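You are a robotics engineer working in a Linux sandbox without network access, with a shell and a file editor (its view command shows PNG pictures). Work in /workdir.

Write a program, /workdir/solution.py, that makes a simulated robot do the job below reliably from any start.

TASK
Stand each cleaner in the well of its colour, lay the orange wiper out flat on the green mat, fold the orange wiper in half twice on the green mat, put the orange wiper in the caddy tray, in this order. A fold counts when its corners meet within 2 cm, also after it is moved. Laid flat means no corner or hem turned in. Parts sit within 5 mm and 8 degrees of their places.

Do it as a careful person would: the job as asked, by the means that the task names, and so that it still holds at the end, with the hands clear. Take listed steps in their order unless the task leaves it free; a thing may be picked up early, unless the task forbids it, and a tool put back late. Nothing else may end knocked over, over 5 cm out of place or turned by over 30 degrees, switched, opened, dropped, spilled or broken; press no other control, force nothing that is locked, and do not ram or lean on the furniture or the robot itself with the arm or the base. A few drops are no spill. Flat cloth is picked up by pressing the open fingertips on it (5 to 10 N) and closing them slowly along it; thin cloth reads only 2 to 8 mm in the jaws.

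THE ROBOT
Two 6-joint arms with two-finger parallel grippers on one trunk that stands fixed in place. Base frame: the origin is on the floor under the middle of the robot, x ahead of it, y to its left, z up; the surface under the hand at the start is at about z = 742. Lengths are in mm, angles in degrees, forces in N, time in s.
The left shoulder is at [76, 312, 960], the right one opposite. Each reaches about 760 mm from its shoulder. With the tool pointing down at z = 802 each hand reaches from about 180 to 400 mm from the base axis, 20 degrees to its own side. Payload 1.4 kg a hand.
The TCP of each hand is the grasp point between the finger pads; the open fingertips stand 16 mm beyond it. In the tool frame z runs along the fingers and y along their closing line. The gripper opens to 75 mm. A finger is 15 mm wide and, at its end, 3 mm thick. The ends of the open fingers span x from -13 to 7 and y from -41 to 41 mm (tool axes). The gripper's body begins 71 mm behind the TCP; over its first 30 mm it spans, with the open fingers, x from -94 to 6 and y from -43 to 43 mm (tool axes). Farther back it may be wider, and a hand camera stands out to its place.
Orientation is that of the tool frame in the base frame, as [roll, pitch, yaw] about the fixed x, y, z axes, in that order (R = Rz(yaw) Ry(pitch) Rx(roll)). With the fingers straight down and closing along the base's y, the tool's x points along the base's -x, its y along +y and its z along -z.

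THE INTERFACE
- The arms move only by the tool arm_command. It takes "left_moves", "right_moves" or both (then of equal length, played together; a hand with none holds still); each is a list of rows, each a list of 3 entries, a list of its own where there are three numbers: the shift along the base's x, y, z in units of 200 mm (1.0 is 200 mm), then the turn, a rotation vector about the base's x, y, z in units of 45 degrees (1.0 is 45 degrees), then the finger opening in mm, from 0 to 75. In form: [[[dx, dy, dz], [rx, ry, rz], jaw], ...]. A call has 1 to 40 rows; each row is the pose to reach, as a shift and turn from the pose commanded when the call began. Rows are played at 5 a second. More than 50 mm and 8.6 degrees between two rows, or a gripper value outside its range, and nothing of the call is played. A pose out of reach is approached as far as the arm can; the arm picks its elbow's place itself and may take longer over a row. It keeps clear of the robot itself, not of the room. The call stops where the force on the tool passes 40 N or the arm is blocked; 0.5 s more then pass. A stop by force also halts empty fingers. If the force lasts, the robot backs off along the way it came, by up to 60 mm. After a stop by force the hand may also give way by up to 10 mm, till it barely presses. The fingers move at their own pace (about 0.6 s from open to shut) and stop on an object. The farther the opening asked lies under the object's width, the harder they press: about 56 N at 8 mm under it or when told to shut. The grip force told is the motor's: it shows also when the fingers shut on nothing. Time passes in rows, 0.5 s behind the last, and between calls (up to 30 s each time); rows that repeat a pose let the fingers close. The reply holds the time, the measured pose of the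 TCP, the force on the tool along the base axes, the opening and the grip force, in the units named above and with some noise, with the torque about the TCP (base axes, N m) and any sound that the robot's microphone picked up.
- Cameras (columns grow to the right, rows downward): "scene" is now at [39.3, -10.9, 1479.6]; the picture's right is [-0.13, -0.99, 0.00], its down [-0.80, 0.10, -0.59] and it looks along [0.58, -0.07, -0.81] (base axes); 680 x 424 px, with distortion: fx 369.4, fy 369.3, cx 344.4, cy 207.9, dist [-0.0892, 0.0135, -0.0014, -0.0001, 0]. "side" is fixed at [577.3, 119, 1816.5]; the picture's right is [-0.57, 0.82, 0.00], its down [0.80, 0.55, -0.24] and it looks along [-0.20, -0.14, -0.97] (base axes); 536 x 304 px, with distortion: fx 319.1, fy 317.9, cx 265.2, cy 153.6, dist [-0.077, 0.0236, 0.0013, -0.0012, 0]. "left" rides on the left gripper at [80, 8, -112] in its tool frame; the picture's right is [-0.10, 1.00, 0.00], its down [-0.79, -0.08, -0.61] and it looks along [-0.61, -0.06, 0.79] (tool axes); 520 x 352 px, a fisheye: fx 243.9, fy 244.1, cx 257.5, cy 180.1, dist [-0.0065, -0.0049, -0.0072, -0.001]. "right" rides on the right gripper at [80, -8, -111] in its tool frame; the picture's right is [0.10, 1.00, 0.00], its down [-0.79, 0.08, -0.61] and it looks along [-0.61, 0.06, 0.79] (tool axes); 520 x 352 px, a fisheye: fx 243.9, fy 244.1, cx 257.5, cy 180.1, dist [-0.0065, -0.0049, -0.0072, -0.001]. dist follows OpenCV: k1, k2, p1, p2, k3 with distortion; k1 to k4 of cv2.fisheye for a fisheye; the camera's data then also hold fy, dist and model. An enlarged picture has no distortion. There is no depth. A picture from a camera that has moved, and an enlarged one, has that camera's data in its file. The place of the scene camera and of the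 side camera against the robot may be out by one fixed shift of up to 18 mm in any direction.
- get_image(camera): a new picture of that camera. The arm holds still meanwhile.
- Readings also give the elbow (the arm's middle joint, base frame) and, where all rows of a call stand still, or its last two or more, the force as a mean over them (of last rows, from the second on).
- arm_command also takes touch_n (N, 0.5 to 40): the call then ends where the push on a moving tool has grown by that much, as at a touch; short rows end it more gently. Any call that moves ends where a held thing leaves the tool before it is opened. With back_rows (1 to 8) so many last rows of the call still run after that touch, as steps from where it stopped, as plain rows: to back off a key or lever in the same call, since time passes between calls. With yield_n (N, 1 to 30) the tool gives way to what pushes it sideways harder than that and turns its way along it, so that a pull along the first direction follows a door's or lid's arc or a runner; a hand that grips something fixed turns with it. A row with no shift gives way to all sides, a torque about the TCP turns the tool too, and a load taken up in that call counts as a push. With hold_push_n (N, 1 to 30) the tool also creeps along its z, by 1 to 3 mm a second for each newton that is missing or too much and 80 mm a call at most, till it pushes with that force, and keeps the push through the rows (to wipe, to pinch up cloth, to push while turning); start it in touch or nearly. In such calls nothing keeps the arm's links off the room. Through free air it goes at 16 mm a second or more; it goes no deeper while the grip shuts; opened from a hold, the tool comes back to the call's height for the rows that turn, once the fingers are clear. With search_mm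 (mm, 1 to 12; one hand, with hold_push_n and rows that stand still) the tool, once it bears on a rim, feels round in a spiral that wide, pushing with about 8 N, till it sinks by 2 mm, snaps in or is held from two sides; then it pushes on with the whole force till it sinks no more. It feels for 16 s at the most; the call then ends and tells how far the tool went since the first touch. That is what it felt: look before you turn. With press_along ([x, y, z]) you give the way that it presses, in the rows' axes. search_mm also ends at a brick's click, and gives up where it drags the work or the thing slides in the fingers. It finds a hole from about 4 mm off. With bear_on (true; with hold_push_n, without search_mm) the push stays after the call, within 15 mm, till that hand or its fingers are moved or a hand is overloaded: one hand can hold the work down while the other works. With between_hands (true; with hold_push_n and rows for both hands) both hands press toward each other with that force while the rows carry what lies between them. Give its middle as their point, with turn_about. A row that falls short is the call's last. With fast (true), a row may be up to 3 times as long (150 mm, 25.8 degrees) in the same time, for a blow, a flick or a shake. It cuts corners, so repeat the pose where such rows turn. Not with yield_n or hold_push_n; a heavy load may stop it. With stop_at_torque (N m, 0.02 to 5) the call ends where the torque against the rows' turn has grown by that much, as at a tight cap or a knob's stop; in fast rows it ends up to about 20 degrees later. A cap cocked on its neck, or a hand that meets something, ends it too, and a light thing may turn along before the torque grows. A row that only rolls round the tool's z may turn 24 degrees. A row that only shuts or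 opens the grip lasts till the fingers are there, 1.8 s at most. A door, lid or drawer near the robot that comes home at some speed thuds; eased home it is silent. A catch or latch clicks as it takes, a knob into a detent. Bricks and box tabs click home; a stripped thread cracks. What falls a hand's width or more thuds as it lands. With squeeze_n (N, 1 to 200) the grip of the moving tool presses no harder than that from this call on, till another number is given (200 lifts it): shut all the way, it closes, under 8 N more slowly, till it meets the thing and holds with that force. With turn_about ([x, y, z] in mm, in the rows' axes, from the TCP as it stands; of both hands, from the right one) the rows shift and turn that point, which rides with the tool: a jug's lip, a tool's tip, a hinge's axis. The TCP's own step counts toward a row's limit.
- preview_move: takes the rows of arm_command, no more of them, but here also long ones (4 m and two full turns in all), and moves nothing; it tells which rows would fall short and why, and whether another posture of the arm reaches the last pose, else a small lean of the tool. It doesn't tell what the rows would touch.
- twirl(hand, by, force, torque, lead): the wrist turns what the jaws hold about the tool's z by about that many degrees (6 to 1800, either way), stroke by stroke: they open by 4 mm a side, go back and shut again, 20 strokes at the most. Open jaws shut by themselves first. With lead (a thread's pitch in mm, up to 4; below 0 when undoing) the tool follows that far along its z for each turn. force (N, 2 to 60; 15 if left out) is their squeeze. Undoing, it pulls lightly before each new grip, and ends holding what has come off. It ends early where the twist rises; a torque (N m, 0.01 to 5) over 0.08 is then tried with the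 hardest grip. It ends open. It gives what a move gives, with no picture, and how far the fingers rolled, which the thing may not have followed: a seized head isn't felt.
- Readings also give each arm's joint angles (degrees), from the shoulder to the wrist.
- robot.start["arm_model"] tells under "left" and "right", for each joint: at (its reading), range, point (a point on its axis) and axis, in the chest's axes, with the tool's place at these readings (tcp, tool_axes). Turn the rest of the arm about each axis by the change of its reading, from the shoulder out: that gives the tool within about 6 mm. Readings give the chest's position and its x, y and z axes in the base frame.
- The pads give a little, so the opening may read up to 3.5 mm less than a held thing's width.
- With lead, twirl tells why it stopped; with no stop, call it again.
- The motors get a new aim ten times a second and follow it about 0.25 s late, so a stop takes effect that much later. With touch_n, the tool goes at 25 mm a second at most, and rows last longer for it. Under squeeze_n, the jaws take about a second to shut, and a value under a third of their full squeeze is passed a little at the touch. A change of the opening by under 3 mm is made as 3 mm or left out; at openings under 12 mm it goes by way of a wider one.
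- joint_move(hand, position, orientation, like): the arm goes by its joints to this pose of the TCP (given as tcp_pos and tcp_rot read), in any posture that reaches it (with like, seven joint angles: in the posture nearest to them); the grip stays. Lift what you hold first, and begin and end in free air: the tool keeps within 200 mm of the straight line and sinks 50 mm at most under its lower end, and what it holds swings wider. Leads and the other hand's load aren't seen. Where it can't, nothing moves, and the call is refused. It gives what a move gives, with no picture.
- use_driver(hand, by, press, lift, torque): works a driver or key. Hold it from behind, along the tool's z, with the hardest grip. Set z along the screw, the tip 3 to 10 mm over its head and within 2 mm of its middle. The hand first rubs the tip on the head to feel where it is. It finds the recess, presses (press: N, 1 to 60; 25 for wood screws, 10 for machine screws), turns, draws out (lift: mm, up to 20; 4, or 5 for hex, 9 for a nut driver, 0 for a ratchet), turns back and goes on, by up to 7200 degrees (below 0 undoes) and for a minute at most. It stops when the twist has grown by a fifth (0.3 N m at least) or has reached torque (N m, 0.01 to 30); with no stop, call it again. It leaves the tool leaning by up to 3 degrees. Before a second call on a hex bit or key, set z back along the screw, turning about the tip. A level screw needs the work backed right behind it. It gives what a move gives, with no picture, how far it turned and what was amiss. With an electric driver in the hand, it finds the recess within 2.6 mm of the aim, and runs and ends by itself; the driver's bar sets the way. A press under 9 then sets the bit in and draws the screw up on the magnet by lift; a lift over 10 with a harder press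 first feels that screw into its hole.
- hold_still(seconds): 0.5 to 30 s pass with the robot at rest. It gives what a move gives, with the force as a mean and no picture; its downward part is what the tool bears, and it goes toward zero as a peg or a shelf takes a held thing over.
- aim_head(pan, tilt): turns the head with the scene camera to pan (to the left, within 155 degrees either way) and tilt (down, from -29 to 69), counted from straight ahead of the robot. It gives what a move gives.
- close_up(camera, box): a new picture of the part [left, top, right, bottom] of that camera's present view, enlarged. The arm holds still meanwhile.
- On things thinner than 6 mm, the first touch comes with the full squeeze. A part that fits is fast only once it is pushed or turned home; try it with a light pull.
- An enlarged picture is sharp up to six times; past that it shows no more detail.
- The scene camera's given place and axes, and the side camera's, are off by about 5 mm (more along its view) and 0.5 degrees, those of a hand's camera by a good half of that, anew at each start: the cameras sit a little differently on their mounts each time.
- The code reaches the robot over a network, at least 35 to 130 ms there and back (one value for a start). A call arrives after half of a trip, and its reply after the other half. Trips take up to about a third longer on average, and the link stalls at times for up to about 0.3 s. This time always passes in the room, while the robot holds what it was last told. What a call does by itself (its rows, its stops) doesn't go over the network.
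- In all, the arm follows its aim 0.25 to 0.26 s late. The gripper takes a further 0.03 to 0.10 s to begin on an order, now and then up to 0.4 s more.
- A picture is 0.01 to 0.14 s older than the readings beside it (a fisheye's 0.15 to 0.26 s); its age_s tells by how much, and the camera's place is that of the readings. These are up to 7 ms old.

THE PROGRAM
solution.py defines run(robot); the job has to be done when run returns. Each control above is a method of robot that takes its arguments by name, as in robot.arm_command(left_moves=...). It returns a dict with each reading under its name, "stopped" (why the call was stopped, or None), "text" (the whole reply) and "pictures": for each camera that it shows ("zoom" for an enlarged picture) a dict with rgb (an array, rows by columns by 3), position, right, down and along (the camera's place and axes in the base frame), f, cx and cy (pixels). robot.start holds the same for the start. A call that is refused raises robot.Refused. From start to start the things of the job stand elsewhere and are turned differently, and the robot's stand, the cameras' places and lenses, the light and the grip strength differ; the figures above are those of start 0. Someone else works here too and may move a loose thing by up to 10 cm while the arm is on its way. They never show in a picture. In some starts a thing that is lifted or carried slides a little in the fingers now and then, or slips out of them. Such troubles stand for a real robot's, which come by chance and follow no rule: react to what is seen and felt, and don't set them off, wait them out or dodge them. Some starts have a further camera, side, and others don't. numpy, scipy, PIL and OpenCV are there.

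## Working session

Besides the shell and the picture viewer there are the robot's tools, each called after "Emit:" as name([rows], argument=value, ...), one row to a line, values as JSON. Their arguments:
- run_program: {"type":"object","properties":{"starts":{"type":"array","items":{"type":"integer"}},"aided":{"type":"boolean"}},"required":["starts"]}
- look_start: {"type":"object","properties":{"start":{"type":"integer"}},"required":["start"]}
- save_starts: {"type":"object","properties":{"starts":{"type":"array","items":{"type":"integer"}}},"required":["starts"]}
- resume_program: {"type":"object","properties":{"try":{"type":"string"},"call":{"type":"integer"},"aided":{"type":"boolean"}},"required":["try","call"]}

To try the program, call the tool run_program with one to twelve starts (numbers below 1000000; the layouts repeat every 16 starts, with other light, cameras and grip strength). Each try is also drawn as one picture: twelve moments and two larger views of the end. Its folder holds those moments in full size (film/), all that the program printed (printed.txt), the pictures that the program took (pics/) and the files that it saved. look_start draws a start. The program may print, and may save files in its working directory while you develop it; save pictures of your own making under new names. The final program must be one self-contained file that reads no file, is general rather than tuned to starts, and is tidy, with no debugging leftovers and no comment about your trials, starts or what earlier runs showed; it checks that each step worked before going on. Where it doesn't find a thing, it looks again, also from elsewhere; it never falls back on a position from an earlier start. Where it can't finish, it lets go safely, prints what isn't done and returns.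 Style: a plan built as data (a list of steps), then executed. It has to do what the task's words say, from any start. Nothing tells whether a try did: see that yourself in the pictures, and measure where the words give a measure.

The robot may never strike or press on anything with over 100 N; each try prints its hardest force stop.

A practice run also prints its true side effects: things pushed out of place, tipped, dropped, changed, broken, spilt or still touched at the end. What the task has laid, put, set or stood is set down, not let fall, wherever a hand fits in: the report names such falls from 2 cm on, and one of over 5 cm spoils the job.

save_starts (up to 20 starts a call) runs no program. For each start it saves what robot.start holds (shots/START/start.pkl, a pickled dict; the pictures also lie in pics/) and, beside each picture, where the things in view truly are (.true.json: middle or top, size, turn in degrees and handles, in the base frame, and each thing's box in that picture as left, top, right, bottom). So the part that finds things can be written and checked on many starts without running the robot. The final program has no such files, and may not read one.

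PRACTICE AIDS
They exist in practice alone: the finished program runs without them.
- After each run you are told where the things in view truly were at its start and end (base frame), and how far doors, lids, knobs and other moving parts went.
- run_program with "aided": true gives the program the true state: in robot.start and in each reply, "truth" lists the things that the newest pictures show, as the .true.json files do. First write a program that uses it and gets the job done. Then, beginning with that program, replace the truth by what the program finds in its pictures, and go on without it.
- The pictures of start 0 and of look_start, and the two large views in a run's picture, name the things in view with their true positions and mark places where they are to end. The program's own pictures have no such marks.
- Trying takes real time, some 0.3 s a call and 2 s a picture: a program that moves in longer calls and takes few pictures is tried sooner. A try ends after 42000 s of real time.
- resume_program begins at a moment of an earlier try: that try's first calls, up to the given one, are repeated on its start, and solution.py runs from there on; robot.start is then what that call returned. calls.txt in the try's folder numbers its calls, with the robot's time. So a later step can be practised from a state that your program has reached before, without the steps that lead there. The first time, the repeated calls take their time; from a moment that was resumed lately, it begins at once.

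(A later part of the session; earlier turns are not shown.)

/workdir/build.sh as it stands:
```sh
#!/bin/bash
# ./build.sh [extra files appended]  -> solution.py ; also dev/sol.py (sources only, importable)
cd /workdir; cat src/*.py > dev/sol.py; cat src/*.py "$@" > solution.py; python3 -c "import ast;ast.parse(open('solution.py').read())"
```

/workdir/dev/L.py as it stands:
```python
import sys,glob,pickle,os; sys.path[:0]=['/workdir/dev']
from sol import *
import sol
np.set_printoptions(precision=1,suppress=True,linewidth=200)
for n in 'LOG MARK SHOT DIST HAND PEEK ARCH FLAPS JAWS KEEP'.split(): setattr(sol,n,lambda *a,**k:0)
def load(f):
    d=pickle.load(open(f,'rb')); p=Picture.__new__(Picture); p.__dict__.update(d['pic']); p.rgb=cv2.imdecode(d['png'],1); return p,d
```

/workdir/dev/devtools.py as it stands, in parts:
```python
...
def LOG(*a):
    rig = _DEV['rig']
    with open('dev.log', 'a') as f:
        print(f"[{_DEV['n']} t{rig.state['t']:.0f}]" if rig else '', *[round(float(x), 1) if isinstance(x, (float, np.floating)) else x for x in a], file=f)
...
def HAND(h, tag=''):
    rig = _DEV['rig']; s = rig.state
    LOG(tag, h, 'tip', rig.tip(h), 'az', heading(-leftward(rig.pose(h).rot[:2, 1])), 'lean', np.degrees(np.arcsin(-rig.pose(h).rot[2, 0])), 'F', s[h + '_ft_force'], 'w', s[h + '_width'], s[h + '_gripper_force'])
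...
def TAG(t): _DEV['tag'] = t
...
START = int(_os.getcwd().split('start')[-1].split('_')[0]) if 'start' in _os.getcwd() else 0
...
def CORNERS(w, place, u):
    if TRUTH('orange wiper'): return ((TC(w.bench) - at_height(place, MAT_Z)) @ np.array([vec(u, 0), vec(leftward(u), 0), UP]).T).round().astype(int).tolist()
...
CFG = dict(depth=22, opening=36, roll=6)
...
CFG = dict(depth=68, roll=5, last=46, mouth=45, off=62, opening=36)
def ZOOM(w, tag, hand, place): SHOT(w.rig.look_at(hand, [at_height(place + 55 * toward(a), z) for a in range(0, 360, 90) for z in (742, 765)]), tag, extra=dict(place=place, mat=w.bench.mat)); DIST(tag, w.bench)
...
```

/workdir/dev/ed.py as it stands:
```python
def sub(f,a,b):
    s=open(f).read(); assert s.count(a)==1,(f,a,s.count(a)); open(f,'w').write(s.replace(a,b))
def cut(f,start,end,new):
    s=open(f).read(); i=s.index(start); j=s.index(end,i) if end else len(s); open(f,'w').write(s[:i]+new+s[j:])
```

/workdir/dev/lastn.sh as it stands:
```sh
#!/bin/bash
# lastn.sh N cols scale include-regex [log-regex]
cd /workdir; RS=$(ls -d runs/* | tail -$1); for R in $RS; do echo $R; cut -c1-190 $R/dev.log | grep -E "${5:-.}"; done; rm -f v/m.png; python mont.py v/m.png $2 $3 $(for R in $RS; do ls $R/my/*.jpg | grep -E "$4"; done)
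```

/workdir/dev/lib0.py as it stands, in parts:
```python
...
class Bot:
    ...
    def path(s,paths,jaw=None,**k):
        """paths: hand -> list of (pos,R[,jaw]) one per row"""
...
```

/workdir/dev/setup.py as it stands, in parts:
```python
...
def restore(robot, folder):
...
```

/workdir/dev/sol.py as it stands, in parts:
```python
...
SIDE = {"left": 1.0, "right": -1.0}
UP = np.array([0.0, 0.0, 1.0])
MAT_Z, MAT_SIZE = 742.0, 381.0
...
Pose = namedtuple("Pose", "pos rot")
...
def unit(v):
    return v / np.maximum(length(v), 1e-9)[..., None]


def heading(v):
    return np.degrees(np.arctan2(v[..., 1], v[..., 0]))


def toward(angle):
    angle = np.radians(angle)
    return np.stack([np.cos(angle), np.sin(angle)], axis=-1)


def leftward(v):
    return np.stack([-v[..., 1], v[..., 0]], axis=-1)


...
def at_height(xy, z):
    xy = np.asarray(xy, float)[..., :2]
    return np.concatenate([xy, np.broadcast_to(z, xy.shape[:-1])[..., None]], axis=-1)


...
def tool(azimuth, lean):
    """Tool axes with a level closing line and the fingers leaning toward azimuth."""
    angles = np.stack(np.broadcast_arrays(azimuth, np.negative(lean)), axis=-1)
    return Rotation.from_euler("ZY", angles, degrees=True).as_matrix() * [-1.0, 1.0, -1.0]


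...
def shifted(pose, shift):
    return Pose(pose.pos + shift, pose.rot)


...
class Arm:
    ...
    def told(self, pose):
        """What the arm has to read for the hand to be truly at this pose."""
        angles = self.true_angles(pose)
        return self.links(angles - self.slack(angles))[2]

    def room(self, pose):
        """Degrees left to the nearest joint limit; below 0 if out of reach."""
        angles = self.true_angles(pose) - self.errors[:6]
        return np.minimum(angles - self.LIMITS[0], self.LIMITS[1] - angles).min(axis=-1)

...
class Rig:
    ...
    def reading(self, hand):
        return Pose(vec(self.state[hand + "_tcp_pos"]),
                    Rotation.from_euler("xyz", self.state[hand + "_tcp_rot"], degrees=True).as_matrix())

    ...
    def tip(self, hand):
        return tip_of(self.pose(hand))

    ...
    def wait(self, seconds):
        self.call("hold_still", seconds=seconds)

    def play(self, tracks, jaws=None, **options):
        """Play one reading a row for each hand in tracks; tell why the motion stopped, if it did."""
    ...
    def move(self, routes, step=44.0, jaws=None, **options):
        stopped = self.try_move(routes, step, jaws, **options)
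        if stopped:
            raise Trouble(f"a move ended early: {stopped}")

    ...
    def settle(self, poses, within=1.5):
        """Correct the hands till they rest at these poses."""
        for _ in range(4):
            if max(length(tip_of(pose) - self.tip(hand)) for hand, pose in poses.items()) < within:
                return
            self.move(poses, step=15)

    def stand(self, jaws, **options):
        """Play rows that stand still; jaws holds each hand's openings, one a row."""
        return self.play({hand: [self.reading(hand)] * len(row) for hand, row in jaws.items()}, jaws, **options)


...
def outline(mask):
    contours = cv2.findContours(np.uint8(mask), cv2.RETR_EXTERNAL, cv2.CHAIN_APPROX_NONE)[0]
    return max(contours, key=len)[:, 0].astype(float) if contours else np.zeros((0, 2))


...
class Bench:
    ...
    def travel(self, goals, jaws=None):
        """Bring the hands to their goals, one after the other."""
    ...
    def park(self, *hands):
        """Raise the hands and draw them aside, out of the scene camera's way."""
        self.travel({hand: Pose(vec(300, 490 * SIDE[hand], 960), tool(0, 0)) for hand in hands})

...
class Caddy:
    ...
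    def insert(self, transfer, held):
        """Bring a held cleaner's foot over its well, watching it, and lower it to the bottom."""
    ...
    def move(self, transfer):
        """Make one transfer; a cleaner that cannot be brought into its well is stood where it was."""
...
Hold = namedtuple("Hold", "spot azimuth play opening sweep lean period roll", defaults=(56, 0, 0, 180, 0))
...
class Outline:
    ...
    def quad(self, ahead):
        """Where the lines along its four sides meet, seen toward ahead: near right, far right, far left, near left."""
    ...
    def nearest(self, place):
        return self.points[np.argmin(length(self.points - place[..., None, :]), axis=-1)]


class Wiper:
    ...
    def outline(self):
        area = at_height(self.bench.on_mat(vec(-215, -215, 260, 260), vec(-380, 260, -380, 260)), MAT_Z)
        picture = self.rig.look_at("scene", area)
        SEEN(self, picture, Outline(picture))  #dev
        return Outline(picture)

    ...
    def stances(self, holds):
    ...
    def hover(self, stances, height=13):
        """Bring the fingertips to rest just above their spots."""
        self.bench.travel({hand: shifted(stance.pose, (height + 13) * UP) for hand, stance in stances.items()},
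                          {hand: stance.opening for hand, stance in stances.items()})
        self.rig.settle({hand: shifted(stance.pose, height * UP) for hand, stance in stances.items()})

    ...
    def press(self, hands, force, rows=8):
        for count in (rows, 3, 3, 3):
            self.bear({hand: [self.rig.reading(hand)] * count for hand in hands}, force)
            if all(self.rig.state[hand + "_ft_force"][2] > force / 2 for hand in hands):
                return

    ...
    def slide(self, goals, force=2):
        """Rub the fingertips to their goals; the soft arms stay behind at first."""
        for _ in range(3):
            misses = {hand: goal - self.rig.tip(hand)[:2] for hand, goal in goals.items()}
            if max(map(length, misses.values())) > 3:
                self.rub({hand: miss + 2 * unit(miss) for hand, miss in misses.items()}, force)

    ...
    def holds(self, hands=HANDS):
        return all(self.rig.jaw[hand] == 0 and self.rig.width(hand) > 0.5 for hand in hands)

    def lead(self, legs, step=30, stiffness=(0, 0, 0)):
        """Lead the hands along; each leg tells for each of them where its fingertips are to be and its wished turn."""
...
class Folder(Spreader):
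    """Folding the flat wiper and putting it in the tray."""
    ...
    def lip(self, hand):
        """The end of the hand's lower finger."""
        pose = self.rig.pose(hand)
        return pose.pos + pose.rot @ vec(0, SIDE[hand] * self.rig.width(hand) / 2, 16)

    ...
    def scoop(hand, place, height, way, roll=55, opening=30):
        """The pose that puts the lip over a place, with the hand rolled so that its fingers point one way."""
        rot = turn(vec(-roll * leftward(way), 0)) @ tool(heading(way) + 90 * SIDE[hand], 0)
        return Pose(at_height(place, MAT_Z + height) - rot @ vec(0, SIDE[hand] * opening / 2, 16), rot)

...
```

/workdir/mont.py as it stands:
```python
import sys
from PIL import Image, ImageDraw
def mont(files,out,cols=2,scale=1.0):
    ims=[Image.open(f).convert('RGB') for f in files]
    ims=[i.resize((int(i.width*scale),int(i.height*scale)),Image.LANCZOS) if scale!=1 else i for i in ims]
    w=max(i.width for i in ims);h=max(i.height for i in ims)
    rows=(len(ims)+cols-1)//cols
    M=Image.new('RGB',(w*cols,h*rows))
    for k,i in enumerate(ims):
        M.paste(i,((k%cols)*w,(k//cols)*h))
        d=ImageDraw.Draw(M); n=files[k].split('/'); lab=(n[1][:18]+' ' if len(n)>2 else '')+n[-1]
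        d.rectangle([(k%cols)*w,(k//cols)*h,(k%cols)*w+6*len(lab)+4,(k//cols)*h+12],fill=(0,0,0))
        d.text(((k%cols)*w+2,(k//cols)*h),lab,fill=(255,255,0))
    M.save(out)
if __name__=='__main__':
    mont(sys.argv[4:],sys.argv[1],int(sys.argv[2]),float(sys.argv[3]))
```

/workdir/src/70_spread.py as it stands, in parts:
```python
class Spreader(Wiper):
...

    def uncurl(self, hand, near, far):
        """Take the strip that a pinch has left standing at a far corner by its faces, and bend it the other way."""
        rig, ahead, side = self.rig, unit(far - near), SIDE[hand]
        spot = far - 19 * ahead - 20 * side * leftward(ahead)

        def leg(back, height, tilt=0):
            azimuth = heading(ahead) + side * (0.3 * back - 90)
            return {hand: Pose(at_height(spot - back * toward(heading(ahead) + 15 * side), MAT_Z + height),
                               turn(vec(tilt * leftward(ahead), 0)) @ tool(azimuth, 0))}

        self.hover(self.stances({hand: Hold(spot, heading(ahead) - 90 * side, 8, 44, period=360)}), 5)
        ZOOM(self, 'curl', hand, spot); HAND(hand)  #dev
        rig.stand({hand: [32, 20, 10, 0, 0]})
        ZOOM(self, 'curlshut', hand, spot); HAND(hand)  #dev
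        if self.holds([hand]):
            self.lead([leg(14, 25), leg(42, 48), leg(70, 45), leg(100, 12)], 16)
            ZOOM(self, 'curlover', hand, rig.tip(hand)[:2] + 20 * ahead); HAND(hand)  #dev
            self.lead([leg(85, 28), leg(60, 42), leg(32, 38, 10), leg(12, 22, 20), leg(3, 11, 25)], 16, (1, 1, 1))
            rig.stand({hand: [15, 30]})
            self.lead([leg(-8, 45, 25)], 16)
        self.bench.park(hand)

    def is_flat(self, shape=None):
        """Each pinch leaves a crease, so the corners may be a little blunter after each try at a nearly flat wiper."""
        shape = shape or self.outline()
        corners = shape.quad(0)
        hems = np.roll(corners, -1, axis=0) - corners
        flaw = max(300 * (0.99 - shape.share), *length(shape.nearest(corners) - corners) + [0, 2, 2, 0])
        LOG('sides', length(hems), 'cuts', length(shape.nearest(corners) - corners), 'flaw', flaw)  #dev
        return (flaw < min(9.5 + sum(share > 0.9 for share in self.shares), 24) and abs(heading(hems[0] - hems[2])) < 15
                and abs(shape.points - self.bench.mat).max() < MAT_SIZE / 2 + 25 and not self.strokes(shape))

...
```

View /workdir/v/m.png

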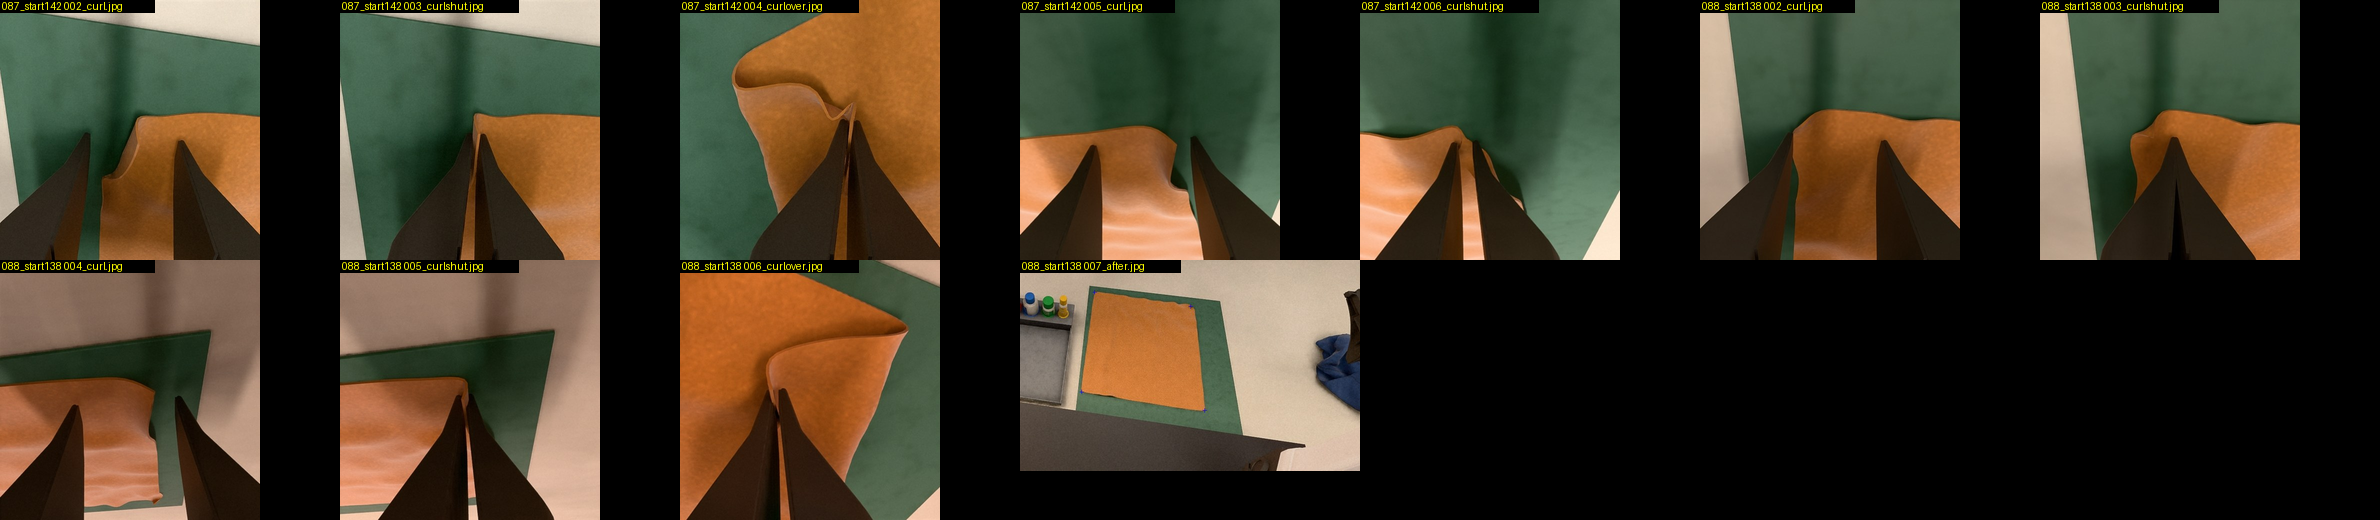

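```bash
cd /workdir && cat > dev/expZ.py <<'EOF'

def uncurl(self):
    rig, hand, shape = self.rig, "right", self.outline()
    q = shape.quad(0); ahead = unit(q[1] - q[0]); A, roll = CFG['A'], CFG['uroll']
    inward = toward(heading(ahead) + 180 - A)
    edge = shape.nearest(q[1] + CFG['s'] * leftward(ahead)) + 5 * inward
    LOG('edge', edge, CORNERS(self, edge, inward))
    def sc(depth, height, opening=30, roll=roll): return self.scoop(hand, edge + depth * inward, height, inward, roll, opening)
    LOG('room', rig.arms[hand].room(sc(-12, 0)), rig.arms[hand].room(sc(-12, 30)))
    self.bench.travel({hand: sc(-16, 30, 44)}, {hand: 44})
    rig.settle({hand: sc(-11, 12, 44)})
    self.press([hand], 3); floor = self.lip(hand)[2] - 2.4 - MAT_Z
    ZOOM(self, 'curl', hand, edge); LOG('lip', self.lip(hand) - at_height(edge, MAT_Z))
    self.slide({hand: edge + CFG['ud'] * inward + (rig.tip(hand) - self.lip(hand))[:2]}, 2)
    ZOOM(self, 'curlunder', hand, edge); LOG('lip', self.lip(hand) - at_height(edge, MAT_Z))
    d = CFG['ud']; rows = [(d, 3, 36), (d, 3, 28), (d, 4, 20), (d, 4, 13), (d, 5, 0), (d, 5, 0)]
    rig.play({hand: [rig.arms[hand].told(sc(a, floor + h, j)) for a, h, j in rows]}, {hand: [j for _, _, j in rows]})
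    ZOOM(self, 'curlshut', hand, edge); HAND(hand)
    if self.holds([hand]):
        rig.move({hand: [sc(d + a, h, 0, r) for a, h, r in CFG['out']]}, 14)
        ZOOM(self, 'curlover', hand, rig.tip(hand)[:2] + 10 * ahead); HAND(hand)
        rig.move({hand: [sc(d + a, h, 0) for a, h in ((30, 36), (10, 20), (0, 7))]}, 14)
    rig.stand({hand: [15, 30]})
    rig.move({hand: [sc(-12, 8), sc(-20, 40)]}, 12)
    ZOOM(self, 'curlend', hand, edge)
    self.bench.park(hand)

def run2(robot):
    rig, bench, _ = restore(robot, f'/workdir/runs/084_start{START}'); w = Folder(bench)
    uncurl(w)
    TAG('after'); w.is_flat()
EOF
echo "CFG.update(A=20, s=10, uroll=45, ud=11, out=[(12, 22, 45), (35, 38, 45), (70, 22, 45)])" >> dev/devtools.py
./build.sh dev/devtools.py dev/setup.py dev/expZ.py
```

```text
(no output)
```

Emit:
resume_program(try="084_start142", call=302, aided=true)

```text
start 142: the program ran to its end; ended at 589 s after 5 calls; force stops 0; side effects: none; picture: runs/089_start142/film.png
truly, at the start (base frame, mm): contact cleaner can middle [682.0, 131.0, 802.0], turned 47.0 degrees; alcohol bottle middle [740.0, 215.0, 790.0], turned 22.0 degrees; swab tube middle [551.0, 196.0, 785.0], turned 41.0 degrees; grease pen middle [540.0, 322.0, 795.0], turned -89.0 degrees; orange wiper middle [376.0, -100.0, 767.0], its own corners [[460.0, -80.0, 743.0], [405.0, -141.0, 743.0], [326.0, -117.0, 778.0], [401.0, -23.0, 752.0]], 18% lying open; green mat top [410.0, -95.0, 742.0], turned 90.0 degrees; caddy tray top [344.0, 230.0, 744.0], turned 90.0 degrees; blue lead middle [344.0, 533.0, 743.0]; black lead middle [344.0, 431.0, 743.0]; brown lead middle [344.0, 635.0, 743.0]; blue plug middle [472.0, 509.0, 746.0], turned -90.0 degrees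; black plug middle [472.0, 455.0, 746.0], turned -90.0 degrees; blue plug middle [472.0, 557.0, 746.0], turned -90.0 degrees; black plug middle [472.0, 407.0, 746.0], turned -90.0 degrees; brown plug middle [472.0, 611.0, 746.0], turned -90.0 degrees; cleaning caddy middle [375.0, 230.0, 759.0], turned -90.0 degrees
truly, at the end (base frame, mm): contact cleaner can middle [473.0, 297.0, 807.0], turned -4.0 degrees; alcohol bottle middle [474.0, 243.0, 795.0], turned -37.0 degrees; swab tube middle [474.0, 197.0, 790.0], turned 11.0 degrees; grease pen middle [474.0, 156.0, 800.0], turned -109.0 degrees; orange wiper middle [400.0, -111.0, 744.0], its own corners [[251.0, 32.0, 743.0], [538.0, 30.0, 752.0], [535.0, -244.0, 765.0], [265.0, -256.0, 753.0]], 96% lying open; green mat top [410.0, -95.0, 742.0], turned 90.0 degrees; caddy tray top [344.0, 230.0, 744.0], turned 90.0 degrees; blue lead middle [344.0, 533.0, 743.0]; black lead middle [344.0, 431.0, 743.0]; brown lead middle [344.0, 635.0, 743.0]; blue plug middle [472.0, 509.0, 746.0], turned -90.0 degrees; black plug middle [472.0, 455.0, 746.0], turned -90.0 degrees; blue plug middle [472.0, 557.0, 746.0], turned -90.0 degrees; black plug middle [472.0, 407.0, 746.0], turned -90.0 degrees; brown plug middle [472.0, 611.0, 746.0], turned -90.0 degrees; brown plug middle [472.0, 659.0, 746.0], turned -90.0 degrees
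```

Emit:
resume_program(try="084_start138", call=231, aided=true)

```text
start 138: the program ran to its end; ended at 399 s after 5 calls; force stops 0; side effects: none; picture: runs/090_start138/film.png
truly, at the start (base frame, mm): contact cleaner can middle [686.0, -32.0, 802.0], turned 31.0 degrees; alcohol bottle middle [717.0, 133.0, 790.0], turned -144.0 degrees; swab tube middle [542.0, 122.0, 785.0], turned -55.0 degrees; grease pen middle [527.0, 226.0, 795.0], turned -98.0 degrees; orange wiper middle [358.0, -252.0, 759.0], its own corners [[478.0, -240.0, 743.0], [410.0, -305.0, 743.0], [278.0, -251.0, 743.0], [297.0, -155.0, 743.0]], 29% lying open; green mat top [360.0, -195.0, 742.0], turned 90.0 degrees; caddy tray top [294.0, 130.0, 744.0], turned 90.0 degrees; blue lead middle [294.0, 433.0, 743.0]; brown lead middle [294.0, 535.0, 743.0]; black lead middle [294.0, 331.0, 743.0]; blue plug middle [422.0, 457.0, 746.0], turned -90.0 degrees; blue plug middle [422.0, 409.0, 746.0], turned -90.0 degrees; brown plug middle [422.0, 511.0, 746.0], turned -90.0 degrees; black plug middle [422.0, 355.0, 746.0], turned -90.0 degrees; brown plug middle [422.0, 559.0, 746.0], turned -90.0 degrees; black plug middle [422.0, 307.0, 746.0], turned -90.0 degrees
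truly, at the end (base frame, mm): contact cleaner can middle [423.0, 197.0, 808.0], turned -7.0 degrees; alcohol bottle middle [424.0, 143.0, 795.0], turned 147.0 degrees; swab tube middle [423.0, 96.0, 790.0], turned -125.0 degrees; grease pen middle [423.0, 57.0, 800.0], turned -118.0 degrees; orange wiper middle [377.0, -162.0, 744.0], its own corners [[229.0, -306.0, 743.0], [233.0, -14.0, 743.0], [528.0, -27.0, 750.0], [518.0, -301.0, 753.0]], 97% lying open; green mat top [360.0, -195.0, 742.0], turned 90.0 degrees; caddy tray top [294.0, 130.0, 744.0], turned 90.0 degrees; brown lead middle [294.0, 535.0, 743.0]; blue lead middle [294.0, 433.0, 743.0]; brown plug middle [422.0, 511.0, 746.0], turned -90.0 degrees; blue plug middle [422.0, 457.0, 746.0], turned -90.0 degrees; brown plug middle [422.0, 559.0, 746.0], turned -90.0 degrees; blue plug middle [422.0, 409.0, 746.0], turned -90.0 degrees; black lead middle [294.0, 331.0, 743.0]; black plug middle [422.0, 355.0, 746.0], turned -90.0 degrees; black plug middle [422.0, 307.0, 746.0], turned -90.0 degrees
```

```bash
cd /workdir && dev/lastn.sh 2 5 0.6 "curl"
```

```text
runs/089_start142
[1 t585] == look 0.961 C [[253, 28, 743], [540, 26, 752], [537, -248, 765], [267, -260, 753]] d [287, 274, 270, 288, 396, 395] top 765.0 open 0.96
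[1 t585] edge [ 546.2 -242.1] [[362, -168, 1], [88, -254, 10], [7, 8, 23], [260, 102, 11]]
[1 t585] room -30.4 -33.0
[2 t589]   text: right hand out of reach, approached as far as the arm can: row 12 (row 12: joint 4 at its end (1 is at the shoulder); short by 18.0 mm and 6.0 degrees)
[2 t589] TROUBLE a move ended early: the right hand fell short
[2 t589] end left tip [301.  493.3 952.2] az 0.2 lean -0.1 F [1.9, 1.8, 1.1] w 74.3 0.2
[2 t589] end right tip [ 518.9 -245.3  842.8] az 63.9 lean 13.4 F [-5.6, -0.1, 0.1] w 44.2 0.0
runs/090_start138
[1 t396] == look 0.977 C [[231, -309, 743], [235, -17, 743], [530, -30, 750], [520, -304, 753]] d [292, 295, 274, 289, 409, 404] top 754.0 open 0.97
[1 t396] edge [ 519.5 -300.5] [[267, 112, 1], [368, -162, 1], [88, -256, 8], [-1, 3, 11]]
[1 t396] room -33.9 -36.5
[2 t399]   text: right hand out of reach, approached as far as the arm can: row 11 (row 11: joint 4 at its end (1 is at the shoulder); short by 16.0 mm and 6.0 degrees)
[2 t399] TROUBLE a move ended early: the right hand fell short
[2 t399] end left tip [301.4 492.4 948.4] az 0.2 lean 0.0 F [-0.3, 0.1, -0.3] w 74.4 0.1
[2 t399] end right tip [ 504.6 -302.   850. ] az 65.6 lean 11.9 F [1.4, 0.1, -0.1] w 44.0 0.1Traceback (most recent call last):
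  File "/workdir/mont.py", line 16, in <module>
    mont(sys.argv[4:],sys.argv[1],int(sys.argv[2]),float(sys.argv[3]))
    ~~~~^^^^^^^^^^^^^^^^^^^^^^^^^^^^^^^^^^^^^^^^^^^^^^^^^^^^^^^^^^^^^^
  File "/workdir/mont.py", line 6, in mont
    w=max(i.width for i in ims);h=max(i.height for i in ims)
ValueError: max() iterable argument is empty
```

View /workdir/v/m.png

```text
The path /workdir/v/m.png does not exist. Please provide a valid path.
```

```bash
cd /workdir && python - <<'EOF'
import sys; sys.path.insert(0,'dev')
from ed import *
cut('src/70_spread.py','''    def uncurl(''','''    def is_flat(''','''    def uncurl(self, hand, near, far):
        """Take the strip that a pinch has left standing at a far corner by its faces, and bend it the other way."""
        rig, ahead, side = self.rig, unit(far - near), SIDE[hand]
        spot = far - 19 * ahead - 15 * side * leftward(ahead)

        def leg(back, height):
            return {hand: Pose(at_height(spot - back * toward(heading(ahead) + 15 * side), MAT_Z + height),
                               tool(heading(ahead) + side * (0.3 * back - 90), 0))}

        self.hover(self.stances({hand: Hold(spot, heading(ahead) - 90 * side, 8, 56, period=360)}))
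        self.press([hand], 4)
        ZOOM(self, 'curl', hand, spot); HAND(hand)  #dev
        rig.play({hand: [shifted(rig.reading(hand), rise * UP) for rise in CFG['rise']]},
                 {hand: [54, 46, 38, 30, 22, 14, 0, 0, 0]})
        ZOOM(self, 'curlshut', hand, spot); HAND(hand)  #dev
        if self.holds([hand]):
            self.lead([leg(14, 28), leg(42, 50), leg(70, 47), leg(100, 12)], 16)
            ZOOM(self, 'curlover', hand, rig.tip(hand)[:2] + 20 * ahead); HAND(hand)  #dev
            self.lead([leg(85, 30), leg(60, 45), leg(30, 46), leg(12, 37), leg(2, 27)], 16)
            ZOOM(self, 'curlback', hand, spot); HAND(hand)  #dev
            rig.stand({hand: [15, 30]})
            self.lead([leg(-16, 50)], 16)
        self.bench.park(hand)

''')
EOF
cat > dev/expZ.py <<'EOF'

def run2(robot):
    rig, bench, _ = restore(robot, f'/workdir/runs/084_start{START}'); w = Folder(bench)
    q = w.outline().quad(0)
    w.uncurl('right', q[0], q[1]); w.uncurl('left', q[3], q[2])
    TAG('after'); w.is_flat()
EOF
echo "CFG.update(rise=(2, 3, 4, 6, 8, 9, 9, 9, 9))" >> dev/devtools.py
./build.sh dev/devtools.py dev/setup.py dev/expZ.py
```

```text
(no output)
```

Emit:
resume_program(try="084_start142", call=302, aided=true)

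```text
start 142: the program ran to its end; ended at 640 s after 36 calls; force stops 0; side effects: none; picture: runs/091_start142/film.png
truly, at the start (base frame, mm): contact cleaner can middle [682.0, 131.0, 802.0], turned 47.0 degrees; alcohol bottle middle [740.0, 215.0, 790.0], turned 22.0 degrees; swab tube middle [551.0, 196.0, 785.0], turned 41.0 degrees; grease pen middle [540.0, 322.0, 795.0], turned -89.0 degrees; orange wiper middle [376.0, -100.0, 767.0], its own corners [[460.0, -80.0, 743.0], [405.0, -141.0, 743.0], [326.0, -117.0, 778.0], [401.0, -23.0, 752.0]], 18% lying open; green mat top [410.0, -95.0, 742.0], turned 90.0 degrees; caddy tray top [344.0, 230.0, 744.0], turned 90.0 degrees; blue lead middle [344.0, 533.0, 743.0]; black lead middle [344.0, 431.0, 743.0]; brown lead middle [344.0, 635.0, 743.0]; blue plug middle [472.0, 509.0, 746.0], turned -90.0 degrees; black plug middle [472.0, 455.0, 746.0], turned -90.0 degrees; blue plug middle [472.0, 557.0, 746.0], turned -90.0 degrees; black plug middle [472.0, 407.0, 746.0], turned -90.0 degrees; brown plug middle [472.0, 611.0, 746.0], turned -90.0 degrees; cleaning caddy middle [375.0, 230.0, 759.0], turned -90.0 degrees
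truly, at the end (base frame, mm): contact cleaner can middle [473.0, 297.0, 807.0], turned -4.0 degrees; alcohol bottle middle [474.0, 243.0, 795.0], turned -37.0 degrees; swab tube middle [474.0, 197.0, 790.0], turned 11.0 degrees; grease pen middle [474.0, 156.0, 800.0], turned -109.0 degrees; orange wiper middle [404.0, -109.0, 744.0], its own corners [[254.0, 33.0, 743.0], [542.0, 30.0, 755.0], [559.0, -241.0, 751.0], [271.0, -257.0, 755.0]], 95% lying open; green mat top [410.0, -95.0, 742.0], turned 90.0 degrees; caddy tray top [344.0, 230.0, 744.0], turned 90.0 degrees; blue lead middle [344.0, 533.0, 743.0]; black lead middle [344.0, 431.0, 743.0]; blue work t-shirt middle [424.0, -616.0, 786.0], its own corners (two of the hem, then the upper outer ends) [[522.0, -659.0, 742.0], [490.0, -640.0, 741.0], [520.0, -576.0, 770.0], [520.0, -591.0, 744.0]], the middle of its top edge [365.0, -595.0, 819.0], 12% lying open; brown lead middle [344.0, 635.0, 743.0]; blue plug middle [472.0, 509.0, 746.0], turned -90.0 degrees; black plug middle [472.0, 455.0, 746.0], turned -90.0 degrees; blue plug middle [472.0, 557.0, 746.0], turned -90.0 degrees; black plug middle [472.0, 407.0, 746.0], turned -90.0 degrees; brown plug middle [472.0, 611.0, 746.0], turned -90.0 degrees
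```

Emit:
resume_program(try="084_start138", call=231, aided=true)

```text
start 138: the program ran to its end; ended at 449 s after 36 calls; force stops 0; side effects: none; picture: runs/092_start138/film.png
truly, at the start (base frame, mm): contact cleaner can middle [686.0, -32.0, 802.0], turned 31.0 degrees; alcohol bottle middle [717.0, 133.0, 790.0], turned -144.0 degrees; swab tube middle [542.0, 122.0, 785.0], turned -55.0 degrees; grease pen middle [527.0, 226.0, 795.0], turned -98.0 degrees; orange wiper middle [358.0, -252.0, 759.0], its own corners [[478.0, -240.0, 743.0], [410.0, -305.0, 743.0], [278.0, -251.0, 743.0], [297.0, -155.0, 743.0]], 29% lying open; green mat top [360.0, -195.0, 742.0], turned 90.0 degrees; caddy tray top [294.0, 130.0, 744.0], turned 90.0 degrees; blue lead middle [294.0, 433.0, 743.0]; brown lead middle [294.0, 535.0, 743.0]; black lead middle [294.0, 331.0, 743.0]; blue plug middle [422.0, 457.0, 746.0], turned -90.0 degrees; blue plug middle [422.0, 409.0, 746.0], turned -90.0 degrees; brown plug middle [422.0, 511.0, 746.0], turned -90.0 degrees; black plug middle [422.0, 355.0, 746.0], turned -90.0 degrees; brown plug middle [422.0, 559.0, 746.0], turned -90.0 degrees; black plug middle [422.0, 307.0, 746.0], turned -90.0 degrees
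truly, at the end (base frame, mm): contact cleaner can middle [423.0, 197.0, 808.0], turned -7.0 degrees; alcohol bottle middle [424.0, 143.0, 795.0], turned 147.0 degrees; swab tube middle [423.0, 96.0, 790.0], turned -125.0 degrees; grease pen middle [423.0, 57.0, 800.0], turned -118.0 degrees; orange wiper middle [399.0, -166.0, 746.0], its own corners [[259.0, -315.0, 743.0], [260.0, -22.0, 743.0], [549.0, -33.0, 748.0], [522.0, -289.0, 755.0]], 88% lying open; green mat top [360.0, -195.0, 742.0], turned 90.0 degrees; caddy tray top [294.0, 130.0, 744.0], turned 90.0 degrees; brown lead middle [294.0, 535.0, 743.0]; blue lead middle [294.0, 433.0, 743.0]; brown plug middle [422.0, 511.0, 746.0], turned -90.0 degrees; blue plug middle [422.0, 457.0, 746.0], turned -90.0 degrees; brown plug middle [422.0, 559.0, 746.0], turned -90.0 degrees; blue plug middle [422.0, 409.0, 746.0], turned -90.0 degrees; black lead middle [294.0, 331.0, 743.0]; black plug middle [422.0, 355.0, 746.0], turned -90.0 degrees; blue work t-shirt middle [374.0, -716.0, 786.0], its own corners (two of the hem, then the upper outer ends) [[472.0, -759.0, 742.0], [440.0, -740.0, 741.0], [470.0, -676.0, 770.0], [470.0, -691.0, 744.0]], the middle of its top edge [315.0, -695.0, 819.0], 12% lying open
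```

```bash
cd /workdir && dev/lastn.sh 2 8 0.45 "curl"
```

```text
runs/091_start142
[1 t585] == look 0.961 C [[253, 28, 743], [540, 26, 752], [537, -248, 765], [267, -260, 753]] d [287, 274, 270, 288, 396, 395] top 765.0 open 0.96
[9 t596] curl C [[253, 28, 743], [540, 26, 752], [536, -248, 765], [267, -260, 753]] d [287, 274, 269, 288, 395, 395] top 765.0 open 0.96
[9 t596]  right tip [ 535.5 -239.8  743.6] az 92.3 lean -0.2 F [1.4, 0.8, 6.9] w 55.9 0.1
[11 t604] curlshut C [[253, 27, 743], [540, 26, 752], [535, -245, 771], [273, -261, 755]] d [287, 271, 262, 288, 392, 392] top 771.0 open 0.94
[11 t604]  right tip [ 533.9 -239.5  747.7] az 92.2 lean -0.1 F [3.0, 0.5, 1.2] w 2.1 8.9
[13 t607] curlover C [[253, 27, 743], [537, 22, 761], [440, -223, 778], [273, -261, 755]] d [284, 264, 172, 288, 314, 387] top 778.0 open 0.84
[13 t607]  right tip [ 439.4 -217.4  754.4] az 62.8 lean 0.3 F [-3.7, -1.5, 0.8] w 2.1 9.5
[15 t609] curlback C [[253, 27, 743], [543, 21, 753], [534, -244, 795], [274, -261, 756]] d [290, 268, 263, 289, 393, 389] top 795.0 open 0.94
[15 t609]  right tip [ 532.6 -239.3  770.2] az 91.0 lean 0.1 F [-5.9, -0.7, 0.6] w 2.1 10.1
[23 t624] curl C [[253, 27, 743], [543, 21, 754], [540, -246, 769], [274, -262, 755]] d [290, 267, 266, 290, 396, 390] top 769.0 open 0.95
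[23 t624]  left tip [521.8  12.9 750.6] az -95.3 lean 20.1 F [2.2, -0.8, 6.1] w 56.4 0.1
[25 t627] curlshut C [[255, 29, 743], [521, 16, 764], [542, -246, 769], [273, -261, 755]] d [267, 262, 269, 290, 398, 371] top 769.0 open 0.94
[25 t627]  left tip [519.8  10.5 755.2] az -95.0 lean 21.0 F [4.2, -2.8, 1.3] w 1.6 50.1
[27 t630] curlover C [[256, 29, 743], [429, -9, 764], [557, -246, 758], [273, -261, 755]] d [178, 269, 284, 290, 407, 296] top 766.0 open 0.82
[27 t630]  left tip [425.9 -11.2 755.7] az -61.1 lean -0.2 F [2.2, -2.2, -0.2] w 1.6 50.6
[29 t633] curlback C [[256, 29, 743], [519, 15, 776], [561, -245, 751], [273, -261, 755]] d [265, 264, 288, 290, 410, 370] top 776.0 open 0.94
[29 t633]  left tip [520.6  13.4 767.5] az -88.8 lean 1.8 F [3.2, -3.0, 0.4] w 1.6 50.1
[33 t640] == after 0.954 C [[256, 29, 743], [544, 26, 755], [561, -245, 751], [273, -261, 755]] d [288, 271, 288, 290, 410, 394] top 758.0 open 0.95
[33 t640] sides [299.4 289.8 271.5 296.4] cuts [9.5 3.4 3.  4.4] flaw 10.7
runs/092_start138
[1 t396] == look 0.977 C [[231, -309, 743], [235, -17, 743], [530, -30, 750], [520, -304, 753]] d [292, 295, 274, 289, 409, 404] top 754.0 open 0.97
[6 t404] curl C [[231, -309, 743], [235, -17, 743], [530, -30, 750], [520, -304, 753]] d [292, 295, 274, 289, 409, 404] top 754.0 open 0.97
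[6 t404]  right tip [ 501.6 -297.3  741.9] az 88.8 lean -0.2 F [-2.5, -0.1, 5.2] w 56.1 0.0
[8 t407] curlshut C [[248, -317, 743], [235, -23, 743], [530, -30, 751], [503, -301, 757]] d [294, 295, 272, 255, 402, 386] top 762.0 open 0.95
[8 t407]  right tip [ 500.6 -297.2  746.4] az 89.1 lean 0.1 F [1.6, 1.5, -0.1] w 6.8 35.3
[10 t409] curlover C [[248, -317, 743], [235, -23, 743], [528, -29, 753], [412, -267, 758]] d [294, 293, 264, 172, 401, 301] top 781.0 open 0.82
[10 t409]  right tip [ 408.7 -268.5  755.9] az 59.9 lean 0.3 F [1.0, 0.7, 1.7] w 3.1 16.0
[12 t412] curlback C [[263, -326, 743], [238, -33, 743], [531, -30, 749], [499, -294, 770]] d [294, 293, 266, 239, 399, 370] top 784.0 open 0.91
[12 t412]  right tip [ 497.7 -299.   767.5] az 87.2 lean -0.1 F [3.9, 0.3, -0.5] w 3.1 16.1
[22 t428] curl C [[263, -326, 743], [238, -33, 743], [531, -30, 749], [519, -296, 756]] d [294, 293, 266, 258, 399, 385] top 771.0 open 0.92
[22 t428]  left tip [511.1 -43.4 744.1] az -92.7 lean 30.7 F [-2.5, 2.8, 6.7] w 56.4 0.1
[24 t435] curlshut C [[261, -320, 743], [259, -26, 743], [514, -28, 759], [520, -296, 756]] d [294, 255, 268, 260, 386, 375] top 771.0 open 0.88
[24 t435]  left tip [510.5 -42.5 748.9] az -92.5 lean 30.5 F [-0.9, 0.8, 0.9] w 3.1 9.0
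[26 t438] curlover C [[261, -320, 743], [260, -25, 743], [416, -53, 768], [525, -291, 754]] d [295, 160, 262, 265, 309, 375] top 771.0 open 0.8
[26 t438]  left tip [415.9 -64.2 754.8] az -63.3 lean 5.0 F [2.4, -1.4, 0.6] w 3.1 9.1
[28 t441] curlback C [[262, -318, 743], [262, -25, 743], [511, -31, 782], [524, -291, 755]] d [293, 252, 261, 263, 381, 373] top 782.0 open 0.86
[28 t441]  left tip [509.8 -41.8 769. ] az -90.4 lean 10.8 F [-6.4, 4.9, 0.7] w 3.1 8.9
[33 t449] == after 0.890 C [[261, -318, 743], [262, -25, 743], [551, -36, 748], [524, -292, 755]] d [293, 289, 257, 264, 404, 374] top 770.0 open 0.88
[33 t449] sides [270.6 286.8 259.7 295.3] cuts [7.4 0.7 1.1 1.9] flaw 30.1
```

View /workdir/v/m.png

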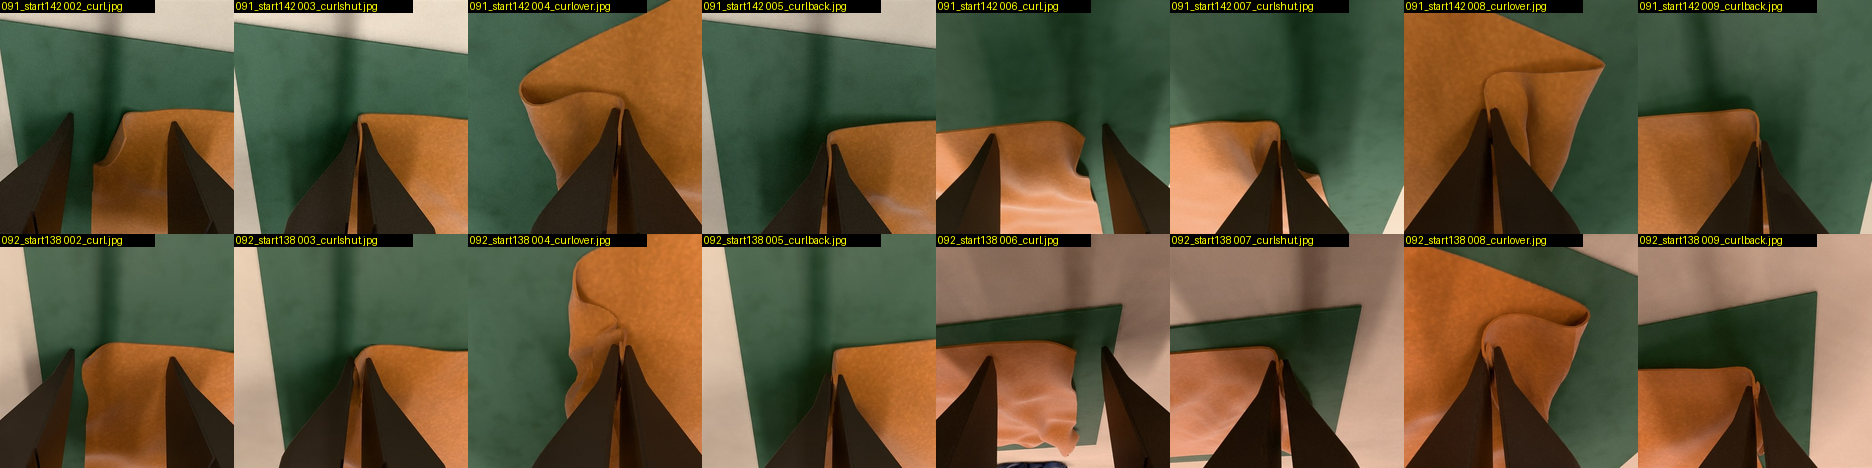

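```bash
cd /workdir && cat > dev/expZ2.py <<'EOF'

def run2(robot):
    rig, bench, _ = restore(robot, f'/workdir/runs/084_start{START}'); w = Folder(bench)
    for k in range(5):
        w.outline(); rig.wait(30)
    w.outline()
EOF
./build.sh dev/devtools.py dev/setup.py dev/expZ2.py
```

```text
(no output)
```

Emit:
resume_program(try="084_start138", call=231, aided=true)

```text
start 138: the program ran to its end; ended at 550 s after 14 calls; force stops 0; side effects: none; picture: runs/093_start138/film.png
truly, at the start (base frame, mm): contact cleaner can middle [686.0, -32.0, 802.0], turned 31.0 degrees; alcohol bottle middle [717.0, 133.0, 790.0], turned -144.0 degrees; swab tube middle [542.0, 122.0, 785.0], turned -55.0 degrees; grease pen middle [527.0, 226.0, 795.0], turned -98.0 degrees; orange wiper middle [358.0, -252.0, 759.0], its own corners [[478.0, -240.0, 743.0], [410.0, -305.0, 743.0], [278.0, -251.0, 743.0], [297.0, -155.0, 743.0]], 29% lying open; green mat top [360.0, -195.0, 742.0], turned 90.0 degrees; caddy tray top [294.0, 130.0, 744.0], turned 90.0 degrees; blue lead middle [294.0, 433.0, 743.0]; brown lead middle [294.0, 535.0, 743.0]; black lead middle [294.0, 331.0, 743.0]; blue plug middle [422.0, 457.0, 746.0], turned -90.0 degrees; blue plug middle [422.0, 409.0, 746.0], turned -90.0 degrees; brown plug middle [422.0, 511.0, 746.0], turned -90.0 degrees; black plug middle [422.0, 355.0, 746.0], turned -90.0 degrees; brown plug middle [422.0, 559.0, 746.0], turned -90.0 degrees; black plug middle [422.0, 307.0, 746.0], turned -90.0 degrees
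truly, at the end (base frame, mm): contact cleaner can middle [423.0, 197.0, 808.0], turned -7.0 degrees; alcohol bottle middle [424.0, 143.0, 795.0], turned 147.0 degrees; swab tube middle [423.0, 96.0, 790.0], turned -125.0 degrees; grease pen middle [423.0, 57.0, 800.0], turned -118.0 degrees; orange wiper middle [377.0, -162.0, 744.0], its own corners [[229.0, -306.0, 743.0], [233.0, -14.0, 743.0], [528.0, -27.0, 750.0], [518.0, -301.0, 753.0]], 97% lying open; green mat top [360.0, -195.0, 742.0], turned 90.0 degrees; caddy tray top [294.0, 130.0, 744.0], turned 90.0 degrees; brown lead middle [294.0, 535.0, 743.0]; blue lead middle [294.0, 433.0, 743.0]; brown plug middle [422.0, 511.0, 746.0], turned -90.0 degrees; blue plug middle [422.0, 457.0, 746.0], turned -90.0 degrees; brown plug middle [422.0, 559.0, 746.0], turned -90.0 degrees; blue plug middle [422.0, 409.0, 746.0], turned -90.0 degrees; black lead middle [294.0, 331.0, 743.0]; black plug middle [422.0, 355.0, 746.0], turned -90.0 degrees; blue work t-shirt middle [374.0, -716.0, 786.0], its own corners (two of the hem, then the upper outer ends) [[472.0, -759.0, 742.0], [440.0, -740.0, 741.0], [470.0, -676.0, 770.0], [470.0, -691.0, 744.0]], the middle of its top edge [315.0, -695.0, 819.0], 12% lying open
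```

```bash
cd /workdir; cut -c1-170 $(ls -d runs/* | tail -1)/dev.log; cd dev; python top.py 084 lay 0.9 1.1 7 290
```

```text
[1 t396] == look 0.977 C [[231, -309, 743], [235, -17, 743], [530, -30, 750], [520, -304, 753]] d [292, 295, 274, 289, 409, 404] top 754.0 open 0.97
[3 t427] == look 0.977 C [[231, -309, 743], [235, -17, 743], [530, -30, 750], [520, -304, 753]] d [292, 295, 274, 289, 409, 404] top 754.0 open 0.97
[5 t457] == look 0.977 C [[231, -309, 743], [235, -17, 743], [530, -30, 750], [520, -304, 753]] d [292, 295, 274, 289, 409, 404] top 754.0 open 0.97
[7 t488] == look 0.978 C [[231, -309, 743], [235, -17, 743], [530, -30, 750], [520, -304, 753]] d [292, 295, 274, 289, 409, 404] top 754.0 open 0.97
[9 t519] == look 0.977 C [[231, -309, 743], [235, -17, 743], [530, -30, 750], [520, -304, 753]] d [292, 295, 274, 289, 409, 404] top 754.0 open 0.97
[11 t550] == look 0.977 C [[231, -309, 743], [235, -17, 743], [530, -30, 750], [520, -304, 753]] d [292, 295, 274, 289, 409, 404] top 754.0 open 0.97
35
```

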